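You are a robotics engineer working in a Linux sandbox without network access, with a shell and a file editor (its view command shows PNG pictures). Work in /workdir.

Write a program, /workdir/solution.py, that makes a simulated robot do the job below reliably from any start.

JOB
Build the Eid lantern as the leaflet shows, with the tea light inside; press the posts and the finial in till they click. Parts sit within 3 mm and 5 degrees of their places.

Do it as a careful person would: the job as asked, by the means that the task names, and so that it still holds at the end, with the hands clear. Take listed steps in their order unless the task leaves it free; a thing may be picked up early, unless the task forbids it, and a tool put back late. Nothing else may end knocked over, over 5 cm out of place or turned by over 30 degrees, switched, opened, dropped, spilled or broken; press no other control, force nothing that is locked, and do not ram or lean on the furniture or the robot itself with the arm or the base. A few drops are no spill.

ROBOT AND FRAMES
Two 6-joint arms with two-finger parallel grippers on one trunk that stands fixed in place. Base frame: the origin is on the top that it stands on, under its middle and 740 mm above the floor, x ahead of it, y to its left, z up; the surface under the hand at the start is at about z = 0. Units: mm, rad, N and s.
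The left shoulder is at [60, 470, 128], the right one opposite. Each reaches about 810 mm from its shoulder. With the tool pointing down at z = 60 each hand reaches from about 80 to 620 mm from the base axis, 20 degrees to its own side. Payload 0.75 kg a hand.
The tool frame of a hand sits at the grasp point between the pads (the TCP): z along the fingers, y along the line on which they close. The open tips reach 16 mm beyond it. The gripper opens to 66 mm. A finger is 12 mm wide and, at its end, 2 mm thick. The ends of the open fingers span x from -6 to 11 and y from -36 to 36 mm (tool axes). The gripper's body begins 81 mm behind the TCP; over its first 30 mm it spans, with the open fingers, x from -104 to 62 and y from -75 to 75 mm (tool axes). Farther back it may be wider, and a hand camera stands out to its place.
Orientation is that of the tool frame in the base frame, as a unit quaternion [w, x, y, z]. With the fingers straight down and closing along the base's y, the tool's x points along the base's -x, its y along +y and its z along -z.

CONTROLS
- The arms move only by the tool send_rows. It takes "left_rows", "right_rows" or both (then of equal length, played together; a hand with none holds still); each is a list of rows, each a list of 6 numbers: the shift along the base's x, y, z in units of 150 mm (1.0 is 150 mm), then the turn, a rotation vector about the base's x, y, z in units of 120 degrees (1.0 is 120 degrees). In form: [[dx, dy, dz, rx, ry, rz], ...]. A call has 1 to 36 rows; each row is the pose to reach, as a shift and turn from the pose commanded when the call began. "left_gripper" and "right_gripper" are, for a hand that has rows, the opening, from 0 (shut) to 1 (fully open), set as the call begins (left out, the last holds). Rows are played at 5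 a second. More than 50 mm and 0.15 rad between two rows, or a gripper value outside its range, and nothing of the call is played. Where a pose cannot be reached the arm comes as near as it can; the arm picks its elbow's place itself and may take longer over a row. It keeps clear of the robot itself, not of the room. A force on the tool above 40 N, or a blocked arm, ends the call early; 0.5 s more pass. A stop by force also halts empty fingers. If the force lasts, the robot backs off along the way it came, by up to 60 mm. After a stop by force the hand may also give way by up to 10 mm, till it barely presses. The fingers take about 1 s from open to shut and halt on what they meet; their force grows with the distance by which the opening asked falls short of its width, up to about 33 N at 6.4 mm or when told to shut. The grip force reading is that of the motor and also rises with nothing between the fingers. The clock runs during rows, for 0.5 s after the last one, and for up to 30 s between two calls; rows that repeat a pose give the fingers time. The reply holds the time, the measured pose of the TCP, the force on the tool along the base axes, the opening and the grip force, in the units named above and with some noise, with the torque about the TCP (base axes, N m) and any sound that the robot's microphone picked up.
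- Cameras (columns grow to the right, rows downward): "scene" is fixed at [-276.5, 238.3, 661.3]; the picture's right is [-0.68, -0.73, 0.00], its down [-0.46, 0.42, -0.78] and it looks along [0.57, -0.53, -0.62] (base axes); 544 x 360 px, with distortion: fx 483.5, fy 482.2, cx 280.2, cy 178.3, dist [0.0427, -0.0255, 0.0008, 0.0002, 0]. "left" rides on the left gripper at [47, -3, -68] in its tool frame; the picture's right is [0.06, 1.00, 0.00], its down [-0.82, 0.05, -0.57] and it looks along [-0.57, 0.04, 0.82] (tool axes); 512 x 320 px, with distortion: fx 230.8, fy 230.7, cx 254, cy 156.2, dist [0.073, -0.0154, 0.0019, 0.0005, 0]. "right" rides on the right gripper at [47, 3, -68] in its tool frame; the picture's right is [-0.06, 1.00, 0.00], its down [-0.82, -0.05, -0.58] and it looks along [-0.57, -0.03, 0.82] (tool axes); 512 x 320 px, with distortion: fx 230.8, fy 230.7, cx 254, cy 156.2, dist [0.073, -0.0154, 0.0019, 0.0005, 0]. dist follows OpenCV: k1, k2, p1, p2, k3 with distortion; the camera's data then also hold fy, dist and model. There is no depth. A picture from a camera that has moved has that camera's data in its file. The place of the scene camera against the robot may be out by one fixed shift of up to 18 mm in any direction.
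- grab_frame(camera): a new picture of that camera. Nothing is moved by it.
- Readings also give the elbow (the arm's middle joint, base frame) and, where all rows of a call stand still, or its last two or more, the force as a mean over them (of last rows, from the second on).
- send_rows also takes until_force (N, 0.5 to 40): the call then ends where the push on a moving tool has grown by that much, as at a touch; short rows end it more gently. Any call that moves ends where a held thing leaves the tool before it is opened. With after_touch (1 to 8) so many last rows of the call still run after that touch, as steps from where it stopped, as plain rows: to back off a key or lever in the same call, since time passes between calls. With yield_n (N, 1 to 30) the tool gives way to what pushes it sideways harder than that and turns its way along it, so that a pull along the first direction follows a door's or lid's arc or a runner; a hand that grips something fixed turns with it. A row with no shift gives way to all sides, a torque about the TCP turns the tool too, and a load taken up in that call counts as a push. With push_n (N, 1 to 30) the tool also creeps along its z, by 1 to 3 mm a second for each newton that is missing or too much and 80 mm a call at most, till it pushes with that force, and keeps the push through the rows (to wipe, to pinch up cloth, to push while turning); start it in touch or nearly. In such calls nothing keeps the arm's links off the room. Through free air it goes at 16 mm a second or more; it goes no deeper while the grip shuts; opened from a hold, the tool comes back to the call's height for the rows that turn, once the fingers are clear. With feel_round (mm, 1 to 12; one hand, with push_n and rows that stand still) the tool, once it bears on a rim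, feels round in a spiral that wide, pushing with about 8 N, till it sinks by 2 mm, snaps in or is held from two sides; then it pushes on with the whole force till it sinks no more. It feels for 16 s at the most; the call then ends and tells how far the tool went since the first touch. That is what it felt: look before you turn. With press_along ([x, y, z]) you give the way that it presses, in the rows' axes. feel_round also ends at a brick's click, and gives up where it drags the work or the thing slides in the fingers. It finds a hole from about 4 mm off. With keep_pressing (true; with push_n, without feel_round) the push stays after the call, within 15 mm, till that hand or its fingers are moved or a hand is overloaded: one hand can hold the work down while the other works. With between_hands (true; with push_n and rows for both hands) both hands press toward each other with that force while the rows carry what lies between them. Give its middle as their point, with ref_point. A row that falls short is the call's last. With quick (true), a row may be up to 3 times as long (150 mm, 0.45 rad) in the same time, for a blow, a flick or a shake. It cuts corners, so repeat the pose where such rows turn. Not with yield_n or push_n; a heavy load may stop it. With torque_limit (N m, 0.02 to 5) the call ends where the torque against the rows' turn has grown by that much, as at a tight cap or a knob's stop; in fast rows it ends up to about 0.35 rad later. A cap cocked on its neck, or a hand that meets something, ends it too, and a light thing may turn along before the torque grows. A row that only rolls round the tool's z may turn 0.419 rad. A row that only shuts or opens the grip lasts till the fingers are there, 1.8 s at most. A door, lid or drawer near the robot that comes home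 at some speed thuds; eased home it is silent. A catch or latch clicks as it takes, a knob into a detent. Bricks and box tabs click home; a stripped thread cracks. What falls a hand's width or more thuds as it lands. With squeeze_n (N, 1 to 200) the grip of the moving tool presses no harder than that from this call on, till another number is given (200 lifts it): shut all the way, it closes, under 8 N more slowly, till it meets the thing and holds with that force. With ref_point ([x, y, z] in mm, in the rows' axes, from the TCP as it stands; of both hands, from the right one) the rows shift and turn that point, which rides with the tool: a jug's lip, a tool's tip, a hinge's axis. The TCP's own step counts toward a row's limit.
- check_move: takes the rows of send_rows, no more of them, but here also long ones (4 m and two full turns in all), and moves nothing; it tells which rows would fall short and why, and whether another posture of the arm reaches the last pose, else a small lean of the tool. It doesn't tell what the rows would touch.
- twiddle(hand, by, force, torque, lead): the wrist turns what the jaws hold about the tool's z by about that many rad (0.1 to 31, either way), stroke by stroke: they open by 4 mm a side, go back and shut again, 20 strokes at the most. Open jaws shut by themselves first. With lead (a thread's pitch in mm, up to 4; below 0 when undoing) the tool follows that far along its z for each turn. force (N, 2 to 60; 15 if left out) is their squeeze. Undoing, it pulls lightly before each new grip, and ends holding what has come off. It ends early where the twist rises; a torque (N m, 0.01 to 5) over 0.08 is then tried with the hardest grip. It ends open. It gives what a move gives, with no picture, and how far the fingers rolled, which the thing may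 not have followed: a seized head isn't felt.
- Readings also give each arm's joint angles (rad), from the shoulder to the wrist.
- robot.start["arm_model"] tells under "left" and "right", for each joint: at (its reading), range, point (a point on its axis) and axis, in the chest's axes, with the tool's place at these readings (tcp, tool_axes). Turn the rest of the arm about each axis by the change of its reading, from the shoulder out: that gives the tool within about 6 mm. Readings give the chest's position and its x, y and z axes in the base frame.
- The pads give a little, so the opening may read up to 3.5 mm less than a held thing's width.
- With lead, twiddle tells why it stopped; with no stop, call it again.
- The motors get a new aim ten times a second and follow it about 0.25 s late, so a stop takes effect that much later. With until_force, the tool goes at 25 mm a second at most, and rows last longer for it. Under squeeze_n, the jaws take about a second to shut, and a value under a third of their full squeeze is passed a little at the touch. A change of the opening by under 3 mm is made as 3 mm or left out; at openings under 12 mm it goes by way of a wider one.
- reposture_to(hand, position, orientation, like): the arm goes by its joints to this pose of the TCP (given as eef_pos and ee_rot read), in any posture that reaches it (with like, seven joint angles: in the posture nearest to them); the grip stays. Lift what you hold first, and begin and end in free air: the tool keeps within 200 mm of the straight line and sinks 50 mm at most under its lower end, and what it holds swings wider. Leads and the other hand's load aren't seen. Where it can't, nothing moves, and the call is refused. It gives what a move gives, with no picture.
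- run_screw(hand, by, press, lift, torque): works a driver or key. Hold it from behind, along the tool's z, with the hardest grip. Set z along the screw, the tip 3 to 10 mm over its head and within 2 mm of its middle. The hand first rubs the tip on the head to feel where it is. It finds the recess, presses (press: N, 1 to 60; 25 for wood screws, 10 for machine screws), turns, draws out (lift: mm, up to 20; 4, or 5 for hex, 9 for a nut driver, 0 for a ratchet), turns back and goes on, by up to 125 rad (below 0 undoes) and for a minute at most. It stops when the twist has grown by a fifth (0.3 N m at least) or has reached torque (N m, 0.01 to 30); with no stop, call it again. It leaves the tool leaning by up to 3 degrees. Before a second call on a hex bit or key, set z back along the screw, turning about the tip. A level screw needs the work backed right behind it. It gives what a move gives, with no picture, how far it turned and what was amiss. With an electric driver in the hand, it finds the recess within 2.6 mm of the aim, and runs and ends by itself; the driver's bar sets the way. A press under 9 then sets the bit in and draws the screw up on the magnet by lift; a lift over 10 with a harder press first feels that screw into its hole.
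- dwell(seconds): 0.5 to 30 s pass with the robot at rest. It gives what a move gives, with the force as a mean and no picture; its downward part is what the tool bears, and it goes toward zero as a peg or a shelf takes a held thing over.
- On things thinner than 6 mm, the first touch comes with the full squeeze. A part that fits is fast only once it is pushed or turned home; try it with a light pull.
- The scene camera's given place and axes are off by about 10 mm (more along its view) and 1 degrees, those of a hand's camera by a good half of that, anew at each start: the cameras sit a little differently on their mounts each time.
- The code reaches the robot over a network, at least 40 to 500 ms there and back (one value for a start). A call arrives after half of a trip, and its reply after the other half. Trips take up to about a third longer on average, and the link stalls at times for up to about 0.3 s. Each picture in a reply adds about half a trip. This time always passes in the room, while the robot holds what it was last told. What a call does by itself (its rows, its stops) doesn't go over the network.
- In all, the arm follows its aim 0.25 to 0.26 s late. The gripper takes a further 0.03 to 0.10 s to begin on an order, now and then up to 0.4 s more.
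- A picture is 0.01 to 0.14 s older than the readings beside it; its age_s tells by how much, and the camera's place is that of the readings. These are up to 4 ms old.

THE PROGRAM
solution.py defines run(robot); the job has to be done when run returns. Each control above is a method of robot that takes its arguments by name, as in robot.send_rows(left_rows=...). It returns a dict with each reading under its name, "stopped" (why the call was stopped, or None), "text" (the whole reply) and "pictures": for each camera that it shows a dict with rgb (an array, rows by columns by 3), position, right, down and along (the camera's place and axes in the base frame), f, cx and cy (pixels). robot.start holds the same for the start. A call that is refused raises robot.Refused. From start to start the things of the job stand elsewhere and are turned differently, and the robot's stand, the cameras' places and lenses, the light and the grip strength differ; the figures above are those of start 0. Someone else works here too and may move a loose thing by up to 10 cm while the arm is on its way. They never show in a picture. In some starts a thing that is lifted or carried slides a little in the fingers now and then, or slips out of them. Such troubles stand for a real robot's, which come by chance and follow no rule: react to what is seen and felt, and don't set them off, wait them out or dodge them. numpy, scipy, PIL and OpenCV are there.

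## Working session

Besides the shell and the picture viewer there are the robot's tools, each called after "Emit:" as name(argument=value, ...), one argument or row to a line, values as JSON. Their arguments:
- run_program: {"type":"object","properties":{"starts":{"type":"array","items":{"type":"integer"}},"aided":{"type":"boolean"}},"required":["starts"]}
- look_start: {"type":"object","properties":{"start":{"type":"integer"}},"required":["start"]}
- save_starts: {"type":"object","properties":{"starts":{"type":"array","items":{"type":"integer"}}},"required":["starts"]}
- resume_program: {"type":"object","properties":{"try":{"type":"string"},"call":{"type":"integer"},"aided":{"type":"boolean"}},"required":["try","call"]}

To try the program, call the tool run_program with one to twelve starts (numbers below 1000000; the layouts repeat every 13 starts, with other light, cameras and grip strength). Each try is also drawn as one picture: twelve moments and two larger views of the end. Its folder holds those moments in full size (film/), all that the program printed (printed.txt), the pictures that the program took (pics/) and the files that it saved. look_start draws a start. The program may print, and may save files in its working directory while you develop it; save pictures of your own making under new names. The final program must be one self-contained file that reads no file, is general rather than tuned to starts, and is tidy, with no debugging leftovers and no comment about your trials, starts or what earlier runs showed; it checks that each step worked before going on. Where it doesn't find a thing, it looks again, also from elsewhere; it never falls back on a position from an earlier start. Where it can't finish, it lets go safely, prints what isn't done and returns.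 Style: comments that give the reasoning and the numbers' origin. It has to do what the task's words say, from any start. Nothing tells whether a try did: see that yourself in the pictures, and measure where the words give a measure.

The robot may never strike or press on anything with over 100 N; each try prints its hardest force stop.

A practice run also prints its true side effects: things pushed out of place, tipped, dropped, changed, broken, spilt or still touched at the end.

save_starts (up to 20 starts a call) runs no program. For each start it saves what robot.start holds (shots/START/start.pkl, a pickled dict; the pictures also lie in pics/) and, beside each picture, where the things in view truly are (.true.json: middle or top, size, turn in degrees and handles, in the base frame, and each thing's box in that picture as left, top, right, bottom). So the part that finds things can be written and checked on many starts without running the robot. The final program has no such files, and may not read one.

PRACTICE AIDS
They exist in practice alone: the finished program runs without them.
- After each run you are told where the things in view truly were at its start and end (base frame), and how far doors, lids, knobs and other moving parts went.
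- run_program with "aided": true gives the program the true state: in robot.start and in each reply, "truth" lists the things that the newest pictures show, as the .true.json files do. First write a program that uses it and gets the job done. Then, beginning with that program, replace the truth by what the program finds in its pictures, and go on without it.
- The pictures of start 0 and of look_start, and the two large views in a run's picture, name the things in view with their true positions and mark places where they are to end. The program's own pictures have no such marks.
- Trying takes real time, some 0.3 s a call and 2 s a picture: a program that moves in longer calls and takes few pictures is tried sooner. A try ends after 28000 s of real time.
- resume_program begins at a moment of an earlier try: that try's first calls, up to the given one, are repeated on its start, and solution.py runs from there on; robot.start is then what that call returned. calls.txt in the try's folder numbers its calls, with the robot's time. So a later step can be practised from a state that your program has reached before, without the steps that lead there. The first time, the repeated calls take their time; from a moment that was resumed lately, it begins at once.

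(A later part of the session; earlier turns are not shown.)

```bash
cd /workdir && cat src/e_world.py src/f_eyes.py
```

```text
# ---------------------------------------------------------------- where things are

class Thing:
    """A shape with its pose on what carries it: the table (None), another thing, or the arm."""

    def __init__(self, name, shape, slot):
        self.name, self.shape, self.slot = name, shape, slot
        self.pose, self.on = None, None

    def root(self):
        return self.on.root() if isinstance(self.on, Thing) else self


class World:
    """The things' poses and the arm's errors, with one covariance for all (an extended Kalman filter).

    Every picture so improves both, and most of all the place of a held part against its target."""

    def __init__(self, arm):
        self.arm, self.things = arm, []
        self.cov = np.diag(arm.ERROR_SPREAD ** 2)
        self.last_q = arm.q

    def add(self, name, shape):
        thing = Thing(name, shape, len(self.cov) + np.arange(6))
        self.cov = np.pad(self.cov, (0, 6))
        self.things.append(thing)
        return thing

    def put(self, thing, T, spread, on=None):
        """Start afresh with a thing."""
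        thing.pose, thing.on = T, on
        self.cov[thing.slot] = 0
        self.cov[:, thing.slot] = 0
        self.doubt(thing, spread)

    def doubt(self, thing, spread):
        """Let a thing have shifted and turned by so much: a held one in the tool's frame, any other in
        its own. If that lies on its side, its y is taken to be up, however it has rolled."""
        effect, axes = np.eye(6), thing.pose[:3, :3]
        if thing.on is self.arm:
            effect[:3, 3:] = np.cross(np.eye(3), thing.pose[:3, 3]).T
        else:
            lying = np.array([np.cross(Z, axes[:, 2]), Z, axes[:, 2]]).T
            effect[:3, :3] = effect[3:, 3:] = axes if abs(axes[2, 2]) > 0.5 else lying
        self.cov[np.ix_(thing.slot, thing.slot)] += effect * np.square(spread) @ effect.T

    def where(self, thing):
        carrier = np.eye(4) if thing.on is None else self.arm.tool() if thing.on is self.arm else self.where(thing.on)
        return carrier @ thing.pose

    def known(self, thing):
        return thing.pose is not None and (thing.on in (None, self.arm) or self.known(thing.on))

    def fit(self, pictures, wanted, reach=20.0):
        """Fit the wanted things to some pictures, changing nothing yet."""
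        arm = self.arm
        free = list(dict.fromkeys(list(wanted) + [t.root() for t in wanted]))
        shown = list(wanted) + [t for t in self.things if self.known(t) and t not in wanted]
        slots = np.concatenate([np.arange(len(arm.errors))] + [t.slot for t in free])
        part = {t: slice(len(arm.errors) + 6 * k, len(arm.errors) + 6 * k + 6) for k, t in enumerate(free)}
        fingers = {picture: fingers_in(picture, arm.mount, picture.opening) for picture in pictures}

        def items(picture, x):
            to_camera = {arm: inv(arm.mount), None: inv(arm.camera(picture, arm.errors + x[:len(arm.errors)]))}

            def place(t):
                if t not in to_camera:
                    to_camera[t] = place(t.on) @ (moved(t.pose, x[part[t]]) if t in part else t.pose)
                return to_camera[t]
            return [(picture, t.shape, place(t), t in wanted) for t in shown] + fingers[picture]

        # What the error model leaves out grows with the way that the joints have come since the last fit.
        cov = self.cov.copy()
        way = np.linalg.norm(pictures[-1].q - self.last_q)
        seat = np.arange(len(arm.errors) - 6, len(arm.errors))
        cov[seat, seat] += np.repeat([0.4, 0.08 * DEG], 3) ** 2 * min(way + 0.02, 1.5)
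        fit = Fit(lambda x: [item for p in pictures for item in items(p, x)], cov[np.ix_(slots, slots)], reach=reach)
        fit.picture, fit.slots, fit.before = pictures[-1], slots, cov
        counts, found, quality = (np.reshape(list(figure.values()), (len(pictures), -1))
                                  for figure in (fit.count, fit.found, fit.quality))
        weights = counts / np.maximum(counts.sum(0), 1)
        fit.counts, fit.shares, fit.merits = (dict(zip(wanted, figure.sum(0)))
                                              for figure in (counts, found * weights, quality * weights))
        fit.poses = {t: moved(t.pose, fit.x[part[t]]) for t in wanted}
        fit.shows = lambda t: fit.counts[t] >= 12 and fit.shares[t] > t.shape.least_share
        return fit

    def keep(self, fit):
        """Take a fit over. What was not in it follows as far as its errors go together with those that were."""
        inner = fit.before[np.ix_(fit.slots, fit.slots)]
        gain = np.linalg.solve(inner, fit.before[fit.slots]).T
        change = gain @ fit.x
        cov = fit.before - gain @ (inner - fit.cov) @ gain.T
        self.cov, self.last_q = (cov + cov.T) / 2, fit.picture.q
        self.arm.errors = self.arm.errors + change[:len(self.arm.errors)]
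        for thing in self.things:
            if thing.pose is not None:
                thing.pose = moved(thing.pose, change[thing.slot])


class Plan:
    """The table from above, put together from pictures: colour maps at any height on a 2.5 mm grid.
    What lies behind the fingers, or behind the `hiding` things, is left out."""

    CELL = 2.5

    def __init__(self, world, pictures, low, high, hiding=()):
        arm = world.arm
        self.xy = np.stack(np.meshgrid(*[np.arange(a, b, self.CELL) for a, b in zip(low, high)]), -1)
        self.views, self._maps = [], {}
        for picture in pictures:
            free = np.ones(picture.rgb.shape[:2], np.float32)
            to_camera = inv(arm.camera(picture))
            in_view = [(t.shape, inv(arm.mount) @ t.pose if t.on is arm else to_camera @ world.where(t))
                       for t in hiding]
            for shape, T in in_view + [item[1:3] for item in fingers_in(picture, arm.mount, picture.opening)]:
                for _, corners in shape.solids:
                    ends = apply(T, corners)
                    lines = np.vstack([np.linspace(a, ends, 12).reshape(-1, 3) for a in ends])
                    outline = picture.project(lines[lines[:, 2] > 6]).clip(-2000, 2000)
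                    if len(outline):
                        cv2.fillConvexPoly(free, cv2.convexHull(outline.astype(np.int32)), 0)
            self.views.append((picture, to_camera, cv2.erode(free, np.ones((7, 7)))))

    def colour(self, colour, z):
        """The mean likeness to a colour at height z, and where any picture shows that level."""
        if (colour, z) not in self._maps:
            total = weight = 0
            for picture, to_camera, free in self.views:
                points = apply(to_camera, np.dstack([self.xy, np.full(self.xy.shape[:2], z)]))
                pixels = picture.project(points)
                # Steep views count most, since tall things hide least in them.
                steep = (inv(to_camera)[2, 3] - z) / np.linalg.norm(points, axis=2)
                shows = picture.sample(pixels, free) * picture.inside(pixels, 1) * (points[..., 2] > 20) * steep ** 6
                total, weight = total + shows * picture.sample(pixels, picture.map(colour)), weight + shows
            self._maps[colour, z] = (total / np.maximum(weight, 1e-6)).astype(np.float32), weight > 0.01
        return self._maps[colour, z]

    def sweep(self, shape, floor=0.0, allowed=True, most=4):
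        """The best places for a shape by its colour patches, as (score up to 1, place), the best first."""
        reach = max(np.abs(points[:, :2]).max() for _, points, _ in shape.patches) * 1.45
        half = int(reach / self.CELL) + 1
        yaws = np.linspace(0, shape.repeats, int(shape.repeats * min(reach, 130) / 8) + 1, endpoint=False)
        best, best_yaw = np.full(self.xy.shape[:2], -9.0), np.zeros(self.xy.shape[:2])
        for yaw in yaws:
            score = 0
            for colour, points, weight in shape.patches:
                like, seen = self.colour(colour, points[0, 2] + floor)
                cells = np.round(apply(turn(Z * yaw), points)[:, :2] / self.CELL).astype(int) + half
                kernel = np.zeros((2 * half + 1,) * 2, np.float32)
                np.add.at(kernel, (cells[:, 1], cells[:, 0]), weight / len(cells))
                # What no picture shows neither speaks for a place nor against it.
                score = score + cv2.filter2D(np.where(seen, like, np.float32(0.3)), -1, kernel)
            best_yaw, best = np.where(score > best, yaw, best_yaw), np.maximum(best, score)
        best = np.where(allowed, best / sum(max(weight, 0) for _, _, weight in shape.patches), -9)
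        places = []
        for _ in range(most):
            cell = np.unravel_index(best.argmax(), best.shape)
            places.append((best[cell], flat(*self.xy[cell], best_yaw[cell], floor)))
            best[np.linalg.norm(self.xy - self.xy[cell], axis=2) < 30] = -9
        return places

    def gold(self, points):
        """The pictures' votes on whether points in space are gold: up to 1 each for, and 1.5 against."""
        votes = 0
        for picture, to_camera, free in self.views:
            seen = apply(to_camera, points)
            pixels = picture.project(seen)
            # Closing fills a post's dark groove, and blurring makes its middle count most.
            like = cv2.morphologyEx(picture.map("gold"), cv2.MORPH_CLOSE, np.ones((5, 5)))
            vote = np.minimum(4 * picture.sample(pixels, cv2.GaussianBlur(like, (0, 0), 2)) - 1.5, 1)
            votes = votes + vote * picture.sample(pixels, free) * picture.inside(pixels) * (seen[..., 2] > 20)
        return votes

    def bar(self, allowed):
        """The pose of the middle of the gold bar, as long as a post and leaning anyhow, that the pictures
        best agree on; None if there is none. Guesses through pairs of gold points are bettered by trial."""
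        rng, xy = np.random.default_rng(0), self.xy[::2, ::2]
        grid = np.vstack([np.dstack([xy, np.full(xy.shape[:2], z)]) for z in range(8, 125, 5)])
        votes = np.where(np.vstack([allowed[::2, ::2]] * (len(grid) // len(xy))), self.gold(grid), 0)
        points = grid[votes > max(0.6 * votes.max(), 1.2)]
        if len(points) < 8:
            return None
        ends = points[rng.integers(len(points), size=(20000, 2))]
        apart = np.linalg.norm(ends[:, 1] - ends[:, 0], axis=1)
        ends = ends[(apart > 10) & (apart < POST_LENGTH)]
        along = np.r_[np.linspace(-46, 46, 13), -60, 60]
        for scatter in (10, 6, 4, 3, 2, 1.5, 1, 0):
            middle, axis = ends.mean(1, keepdims=True), unit(np.diff(ends, axis=1))
            votes, ends = self.gold(middle + along[:, None] * axis), middle + POST_LENGTH / 2 * axis * [[-1], [1]]
            # Gold beyond its ends counts against it, and so does sinking into the table.
            score = votes[:, :-2].sum(1) - 2 * votes[:, -2:].clip(0).sum(1) + (ends[..., 2].min(1) - 6).clip(max=0)
            ends = np.repeat(ends[np.argsort(-score)[:40]], 40, 0)
            ends += rng.normal(0, scatter, ends.shape)
        if not len(ends) or score.max() < 13:
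            return None
        axis = unit(ends[0, 1] - ends[0, 0])
        across = unit(np.cross(Z, axis))
        return pose(np.array([across, np.cross(axis, across), axis]).T, ends[0].mean(0))


# ---------------------------------------------------------------- finding things and getting about

def spread(shifts, degrees):
    return np.r_[shifts, np.array(degrees) * DEG]


def raised(T, height):
    return shift(z=height) @ T


def backed(T, height):
    """Raised within the plane between the fingers, so that a rolled hand passes what lies between them."""
    up = Z - T[2, 1] * T[:3, 1]
    return shift(*up * height / up[2]) @ T


class Bench:
    """The right arm at the table: what it knows of the things, how it finds them, and how it gets about."""

    AREA = ((20, -680), (640, 200))
    # (x, y, z, heading, lean): together these show the whole area from above.
    VIEWS = [(300, -400, 280, 0, -20), (150, -220, 280, 0, -20), (270, -220, 280, 0, -20),
             (380, -220, 270, 0, -15), (290, -100, 260, 60, -10)]
    MORE_VIEWS = [(220, -330, 290, 90, -15), (330, -300, 280, -90, -15), (300, -540, 270, 0, -15),
                  (200, -60, 260, 90, -5), (400, -120, 240, 30, 0)]
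    MIDDLE = (280, -380, 280)
    TRUNK_RADIUS = 45
    ON_TABLE = spread([15, 15, 0.05], [0.01, 0.01, 6])

    def __init__(self, robot):
        self.robot, self.arm = robot, Arm(robot, "right")
        self.world = world = World(self.arm)
        self.base, self.rack = world.add("base", BASE), world.add("rack", RACK)
        self.posts = [world.add("post", POST) for _ in RACK_POSTS]
        self.panels = [world.add("panel", PANELS["green"]) for _ in RACK_PANELS]
        self.tea_light, self.roof = world.add("tea light", TEA_LIGHT), world.add("roof", ROOF)
        self.finial, self.board = world.add("finial", FINIAL), world.add("board", BOARD)
        # How far off a sweep may leave each of them. The small ones may be on the board or half on it.
        self.sweep_spread = {self.base: self.ON_TABLE, self.rack: self.ON_TABLE, self.board: self.ON_TABLE,
                             self.tea_light: spread([4, 4, 5], [1.5, 1.5, 0.01]),
                             self.roof: spread([5, 5, 5], [5, 5, 5]), self.finial: spread([4, 5, 4], [1, 15, 12])}
        self.sweep_spread.update({post: spread([3, 3, 4], [3, 3, 15]) for post in self.posts})
        self.leaflet, self.base_yaw, self.held, self.homes, self.seats = np.zeros((0, 3)), 0.0, None, {}, {}
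        # The robot's own trunk, and this arm's column on its foot plate.
        column = [circle(80, z) for z in range(0, 200, 20)] + [circle(100, 20, 48)]
        trunk = [circle(self.TRUNK_RADIUS, z) for z in range(0, 200, 20)]
        self.fixtures = self.body = np.vstack([np.vstack(column) + self.arm.shoulder * (1, 1, 0)] + trunk)

    # ---- finding

    def survey(self):
        arm, world = self.arm, self.world
        other = Arm(self.robot, "left")
        other.follow(other.arc_to(other.joints_for(shift(300, 420, 250) @ aimed(0))), 66)
        pictures = []
        for view in self.VIEWS:
            arm.follow(arm.arc_to(arm.joints_for(self.view_pose(*view))), 66)
            arm.wake()
            pictures.append(arm.look())
        arm.gains = table_gains([picture.rgb for picture in pictures])
        for picture in pictures:
            picture.rgb *= arm.gains.astype(np.float32)
        arm.mount = find_mount(pictures, arm.nominal_mount)
        # Till the base has taught the arm's errors, pictures do not fit together, so each is swept alone.
        if not any(self.find(self.base, [pictures[k]]) for k in (2, 3, 1, 0, 4)):
            self.search(self.base)
        for picture in sorted(pictures, key=lambda p: np.linalg.norm(p.q - world.last_q))[1:]:
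            self.study(picture, self.base)
        self.find_leaflet(pictures)
        self.find_wall(pictures)
        for post, T in zip(self.posts, RACK_POSTS):
            world.put(post, T, spread([0.3, 0.3, 0.1], [0.3, 0.3, 1]), self.rack)
< truncated lines 277-333 >
... robot's trunk, and before the leaflet with its drawings."""
        allowed = np.linalg.norm(plan.xy, axis=2) > self.TRUNK_RADIUS + 10
        if len(self.leaflet):
            foot = self.leaflet[self.leaflet[:, 2] == 0]
            allowed &= plan.xy[..., 0] < np.interp(plan.xy[..., 1], foot[:, 1], foot[:, 0], np.inf, np.inf)
        return allowed

    def close_ups(self, point):
        """Up to four pictures of a point from different sides, 230 mm off, with it just beyond the fingertips."""
        heading, pictures = np.arctan2(*(point - self.arm.shoulder)[1::-1]), []
        for lean, roll in ((-20, 0), (-5, 28), (15, 0), (-5, -28), (20, -25), (20, 25), (35, 0), (40, 25), (40, -25)):
            T = shift(*point) @ aimed(heading, lean * DEG, roll * DEG) @ shift(32, 0, -148)
            if len(pictures) < 4 and self.clearance(T, self.obstacles(), 66) > 15:
                with contextlib.suppress(Trouble):
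                    self.travel(T, 66)
                    pictures.append(self.arm.look())
        return pictures

    def find_post(self, post, pictures):
        """A fallen post may lean on anything. So a streak of gold in the last picture that no known thing
        explains is looked at from several sides. Its edges then tell its roll, and at which end its peg is."""
        world, post.pose, post.on = self.world, None, None
        golden = [t for t in world.things if world.known(t) and t not in (self.base, self.rack, self.board)]
        plan = Plan(world, pictures[-1:], *self.AREA, golden)
        allowed = self.within_bounds(plan)
        score, place = plan.sweep(POST, 0, allowed, 1)[0]
        # A post in full view scores 0.7, and what is not seen 0.3.
        if score < 0.45:
            return False
        pictures = self.close_ups(place[:3, 3] + 25 * Z)
        middle = Plan(world, pictures, *self.AREA, golden).bar(allowed) if len(pictures) > 1 else None
        return middle is not None and self.fit_post(post, pictures, middle)

    def fit_post(self, post, pictures, middle):
        """Fit a post whose middle is roughly known: first in every roll, then with its peg at either end."""
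        world, play = self.world, self.sweep_spread[post]

        def fit_from(T, share):
            world.put(post, T, play * share)
            return world.fit(pictures, [post], 8)

        def peg(fit):
            return sum((marks.choose(fit.items[i][2], 1)[1] - 0.15)[marks.points[:, 2] < -0.5].sum()
                       for i, marks in fit.marks.items())
        fits = [fit_from(middle @ flat(0, 0, roll * DEG, -POST_LENGTH / 2), 1) for roll in range(0, 90, 18)]
        fits += [fit_from(fit.poses[post], 1) for fit in fits]
        T = max(fits, key=lambda fit: fit.merits[post]).poses[post]
        ends = [T, T @ shift(z=POST_LENGTH) @ turn(X * np.pi)]
        fit = fit_from(max(ends, key=lambda U: peg(fit_from(U, 0.4))), 0.4)
        if fit.shows(post):
            world.keep(fit)
        else:
            post.pose = None
        return fit.shows(post)

    def find(self, thing, pictures, on_top=False):
        """Sweep the pictures for a loose thing's colours, and try the best places by its edges.
        It is sought on the table and the board, or with `on_top` on the rack, the base and the like."""
        world, thing.pose, thing.on = self.world, None, None
        plan = Plan(world, pictures, *self.AREA, [self.held] if self.held else [])
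        allowed = self.within_bounds(plan)
        for other in (self.base, self.rack) + (() if thing is self.board else (self.roof, self.tea_light)):
            if other.on is None and world.known(other) and not on_top:
                own = (plan.xy - other.pose[:2, 3]) @ other.pose[:2, :2]
                allowed &= (np.abs(own) > other.shape.corners[:, :2].max(0) + 3).any(2)
        floor = BASE_TOP if on_top else 0 if self.sweep_spread[thing] is self.ON_TABLE else BOARD_TOP / 2
        # Under its roof, the base is found by way of that.
        mark, on_thing = (self.roof, self.roof.pose) if self.roof.on is thing else (thing, np.eye(4))
        # The tea light's edges have a merit of 0.3 to 0.7, and a white corner of the leaflet up to 0.25.
        least_merit = 0.28 if thing is self.tea_light else 0
        for score, place in plan.sweep(mark.shape, floor + on_thing[2, 3], allowed):
            # A big thing may be mostly hidden. The finial scores 0.6, and wood, being nearly gold, 0.15.
            if score < (0.3 if thing is self.finial else 0.1):
                break
            tries = []
            for rest in [mark.shape.rest] + mark.shape.mixups:
                T = place @ rest @ inv(on_thing)
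                if thing is self.base:
                    # Of the square's four turns, the one nearest to the last keeps what is built on it in place.
                    T = T @ turn(Z * 90 * DEG * np.round(wrap(self.base_yaw - yaw_of(T)) / (90 * DEG)))
                world.put(thing, T, self.sweep_spread[thing])
                fits = [world.fit([picture], self.with_load(thing), 10) for picture in pictures]
                fits = [fit for fit in fits if fit.shows(mark) and fit.merits[mark] > least_merit]
                # From afar they look much alike, so a mix-up has to fit better by a tenth.
                merit = sum(f.shares[mark] - 0.1 * bool(tries) for f in fits)
                tries.append((merit, T, sorted(fits, key=lambda f: -f.shares[mark] * f.counts[mark])))
            _, thing.pose, fits = max(tries, key=lambda t: t[0])
            if fits:
                world.keep(fits[0])
                for fit in fits[1:3]:
                    self.study(fit.picture, thing)
                return True
        thing.pose = None
        return False

    def search(self, thing):
        """Look for a loose thing: a small one first from here, then any from high up, beginning over and
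        round where it was."""
        if thing not in self.sweep_spread:
            raise Gone(f"the {thing.name} has fallen, and the hand can take it only standing")
        views = self.VIEWS + self.MORE_VIEWS
        if thing.pose is not None:
            x, y = self.world.where(thing)[:2, 3]
            heading = np.arctan2(y - self.arm.shoulder[1], x - self.arm.shoulder[0]) / DEG
            views = sorted(views, key=lambda v: np.hypot(v[0] + 30 - x, v[1] - y))
            # The robot's own trunk is in the way of views nearer than 100 mm.
            views[2:2] = [(max(x + dx, 100), y + dy, 250, heading, -10) for dx, dy, _ in circle(120, 0, 6)]
        if self.base.pose is not None:
            self.base_yaw = yaw_of(self.base.pose)

        def found_in(pictures):
            if thing in self.posts:
                return self.find_post(thing, pictures)
            # On top of other things only the white tea light is unmistakable; the rest is sought there last.
            return self.find(thing, pictures) or (thing is self.tea_light and self.find(thing, pictures, True))
        if thing in (self.tea_light, self.roof, self.finial) and found_in([self.arm.look()]):
            return
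        self.rise(240 - self.arm.tool()[2, 3])
        thing.pose, thing.on = None, None
        pictures = []
        for T in (self.reachable(self.view_pose(*view)) for view in views):
            with contextlib.suppress(Trouble):
                if self.clearance(T, self.obstacles(), 66) > 0:
                    self.travel(T, None if self.held else 66)
                    pictures.append(self.arm.look())
                    if found_in(pictures[-2:]):
                        return
        if not (thing in (self.roof, self.finial) and any(self.find(thing, [p], True) for p in pictures)):
            raise Gone(f"the {thing.name} is nowhere to be seen")

    def with_load(self, *things):
        """These things with all that stands on them or that they stand on."""
        return [t for t in self.world.things if t.root() in [thing.root() for thing in things]]

    def study(self, picture, *needed):
        """Learn from a picture about the needed things. Returns those of them that it does not show. Two
        things that stand on one vouch for it, and one of them does if it is merely out of sight."""
        wanted = self.with_load(*needed)
        while wanted:
            fit = self.world.fit([picture], wanted)
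            wrong = [t for t in wanted if fit.counts[t] >= 12 and not fit.shows(t)]
            if not wrong:
                self.world.keep(fit)
                shown = [t for t in wanted if fit.shows(t)]
                vouched = [t for t in needed if sum(s.on is t for s in shown) >= (1 if t in wanted else 2)]
                return [t for t in needed if t not in shown + vouched]
            wanted.remove(min(wrong, key=fit.shares.get))
        return list(needed)

    # ---- getting about

    def obstacles(self, ignore=()):
        things = [t for t in self.world.things if self.world.known(t) and t is not self.held and t not in ignore]
        return np.vstack([self.leaflet, self.fixtures] + [apply(self.world.where(t), t.shape.cloud()) for t in things])

    def clearance(self, T, obstacles, opening=None, load=True):
        """The room between the obstacles and the hand at T, with its fingers and what it holds."""
        opening = self.arm.opening if opening is None else opening
        parts = [(HAND, np.eye(4))] + [(finger, shift(y=side * opening / 2)) for side, finger in FINGERS]
        if self.held and load:
            parts.append((self.held.shape, self.held.pose))
        near = apply(inv(T), obstacles[np.linalg.norm(obstacles - T[:3, 3], axis=1) < 300])
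        if apply(T, HAND.corners)[:, 2].min() < BOARD_TOP + 4:
            return -99
        over_table = apply(T @ parts[-1][1], parts[-1][0].corners)[:, 2].min() if self.held and load else 99
        return min(over_table, *(shape.distance(apply(inv(U), near)) for shape, U in parts))

    def near_body(self, poses):
        """The robot keeps up to 35 mm more room to its own body than this model does, so there it is asked."""
        return any(self.clearance(T, self.body, 66, False) < 35 for T in poses)

    def may_go_down(self, T, margin):
        """Whether the robot would bring the hand down to T, even if that were `margin` mm nearer to its body."""
        arm, poses = self.arm, [raised(T, h) for h in (60, 60, 30, 0)]
        if not self.near_body(poses):
            return True
        inward = unit(min((arm.shoulder - T[:3, 3], -T[:3, 3]), key=lambda v: np.hypot(*v[:2])) * (1, 1, 0))
        stops = [arm.joints_for(self.reachable(shift(*inward * s) @ U)) for s, U in zip([-80] + [margin] * 3, poses)]
        stops = [q for q in stops if q is not None]
        # The way there is no part of the question; it only leads the joints round, 80 mm farther out.
        return not (stops and arm.balks([*np.linspace(arm.q, stops[0], 9)[1:], *stops[1:]], 8))

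    def reachable(self, T):
        """T, leant away from the shoulder as little as the arm needs, about the foot of what it holds."""
        pivot = (T @ self.held.pose if self.held else T)[:3, 3]
        axis = unit(np.cross(pivot - self.arm.shoulder, Z))
        for lean in np.arange(0, 46, 3) * DEG:
            leant = shift(*pivot) @ turn(axis * lean) @ shift(*-pivot) @ T
            if self.arm.joints_for(raised(leant, 5)) is not None:
                return leant
        return T

    def rise(self, height):
        """Straight up by so much, or by as much of it as the arm can."""
        for h in np.arange(height, 0, -10):
            path = self.arm.line_to(self.reachable(raised(self.arm.tool(), h)))
            if path:
                self.arm.follow(path)
                self.arm.wake()
                return

    def route(self, T, level, speed):
        """The joints along a way to T: straight up to a height, over in an arc, and straight down."""
        arm = self.arm
        up, down = (self.reachable(raised(U, level - U[2, 3])) if level > U[2, 3] + 10 else None
                    for U in (arm.tool(), T))
        path = [arm.q] if up is None else arm.line_to(up, speed * 0.7)
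        over = None if path is None else arm.joints_for(T if down is None else down, path[-1])
        if over is None:
            return None
        last = [] if down is None else arm.line_to(T, speed * 0.7, over)
        return None if last is None else path[up is None:] + arm.arc_to(over, speed, path[-1]) + last

    def free_route(self, T, opening=None):
        """The lowest route to T that passes 15 mm clear of everything, or as clear as its ends are.
        Failing that, a tighter and slower one, or None."""
        arm = self.arm
        obstacles, here = self.obstacles(), arm.tool()
        width = max(arm.opening, opening or 0)
        ends = min(self.clearance(U, obstacles, width) for U in (here, T))
        for room, speed in ((min(15, ends - 2.5), 45), (min(8, ends - 4), 20), (min(3, ends - 4), 12)):
            for level in np.arange(min(here[2, 3], T[2, 3]), 380, 25):
                path = self.route(T, level, 10)
                if path and all(self.clearance(arm.tool(q), obstacles, width) > room for q in path):
                    if not (self.near_body(map(arm.tool, path)) and arm.balks(path[::-1 - len(path) // 36][::-1])):
                        return self.route(T, level, speed)
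        return None

    def travel(self, T, opening=None, detour=True):
        path = self.free_route(T, opening)
        if path is None and detour and self.arm.joints_for(T) is not None:
            # Near the wall or the leaflet the hand has no room to turn; high over the middle it has.
            self.travel(self.reachable(pose(self.arm.tool()[:3, :3], self.MIDDLE)), None, False)
            path = self.free_route(T, opening)
        if path is None:
            raise Trouble(f"there is no free way to {T[:3, 3].round()}")
        if not self.arm.follow(path, opening):
            raise Trouble(f"the arm was stopped on its way ({self.arm.stopped})")

    def best(self, poses, opening, obstacles, room=4, headroom=25, suits=None):
        """Which of some tool poses is the most upright and least twisted one that has room, can be
        reached, also from above, is rolled by under 45 degrees and `suits` what is to follow; else None."""
        costs = {}
        for k, T in enumerate(poses):
            q = self.arm.joints_for(T)
            above = None if q is None else self.arm.joints_for(raised(T, headroom))
            if above is not None and abs(T[2, 1]) < 0.7:
                costs[k] = 3 * (np.pi - tilt_of(T)) + 0.25 * abs(q[3]) + 0.25 * abs(q[5]) + 2 * (abs(q[4]) < 0.5)
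        for k in sorted(costs, key=costs.get):
            if all(self.clearance(raised(poses[k], h), obstacles, opening, False) > room for h in (0, 20, 40, 60)):
                if (suits is None or suits(k)) and self.may_go_down(poses[k], min(room + 3, 6)):
                    return k
        return None
```

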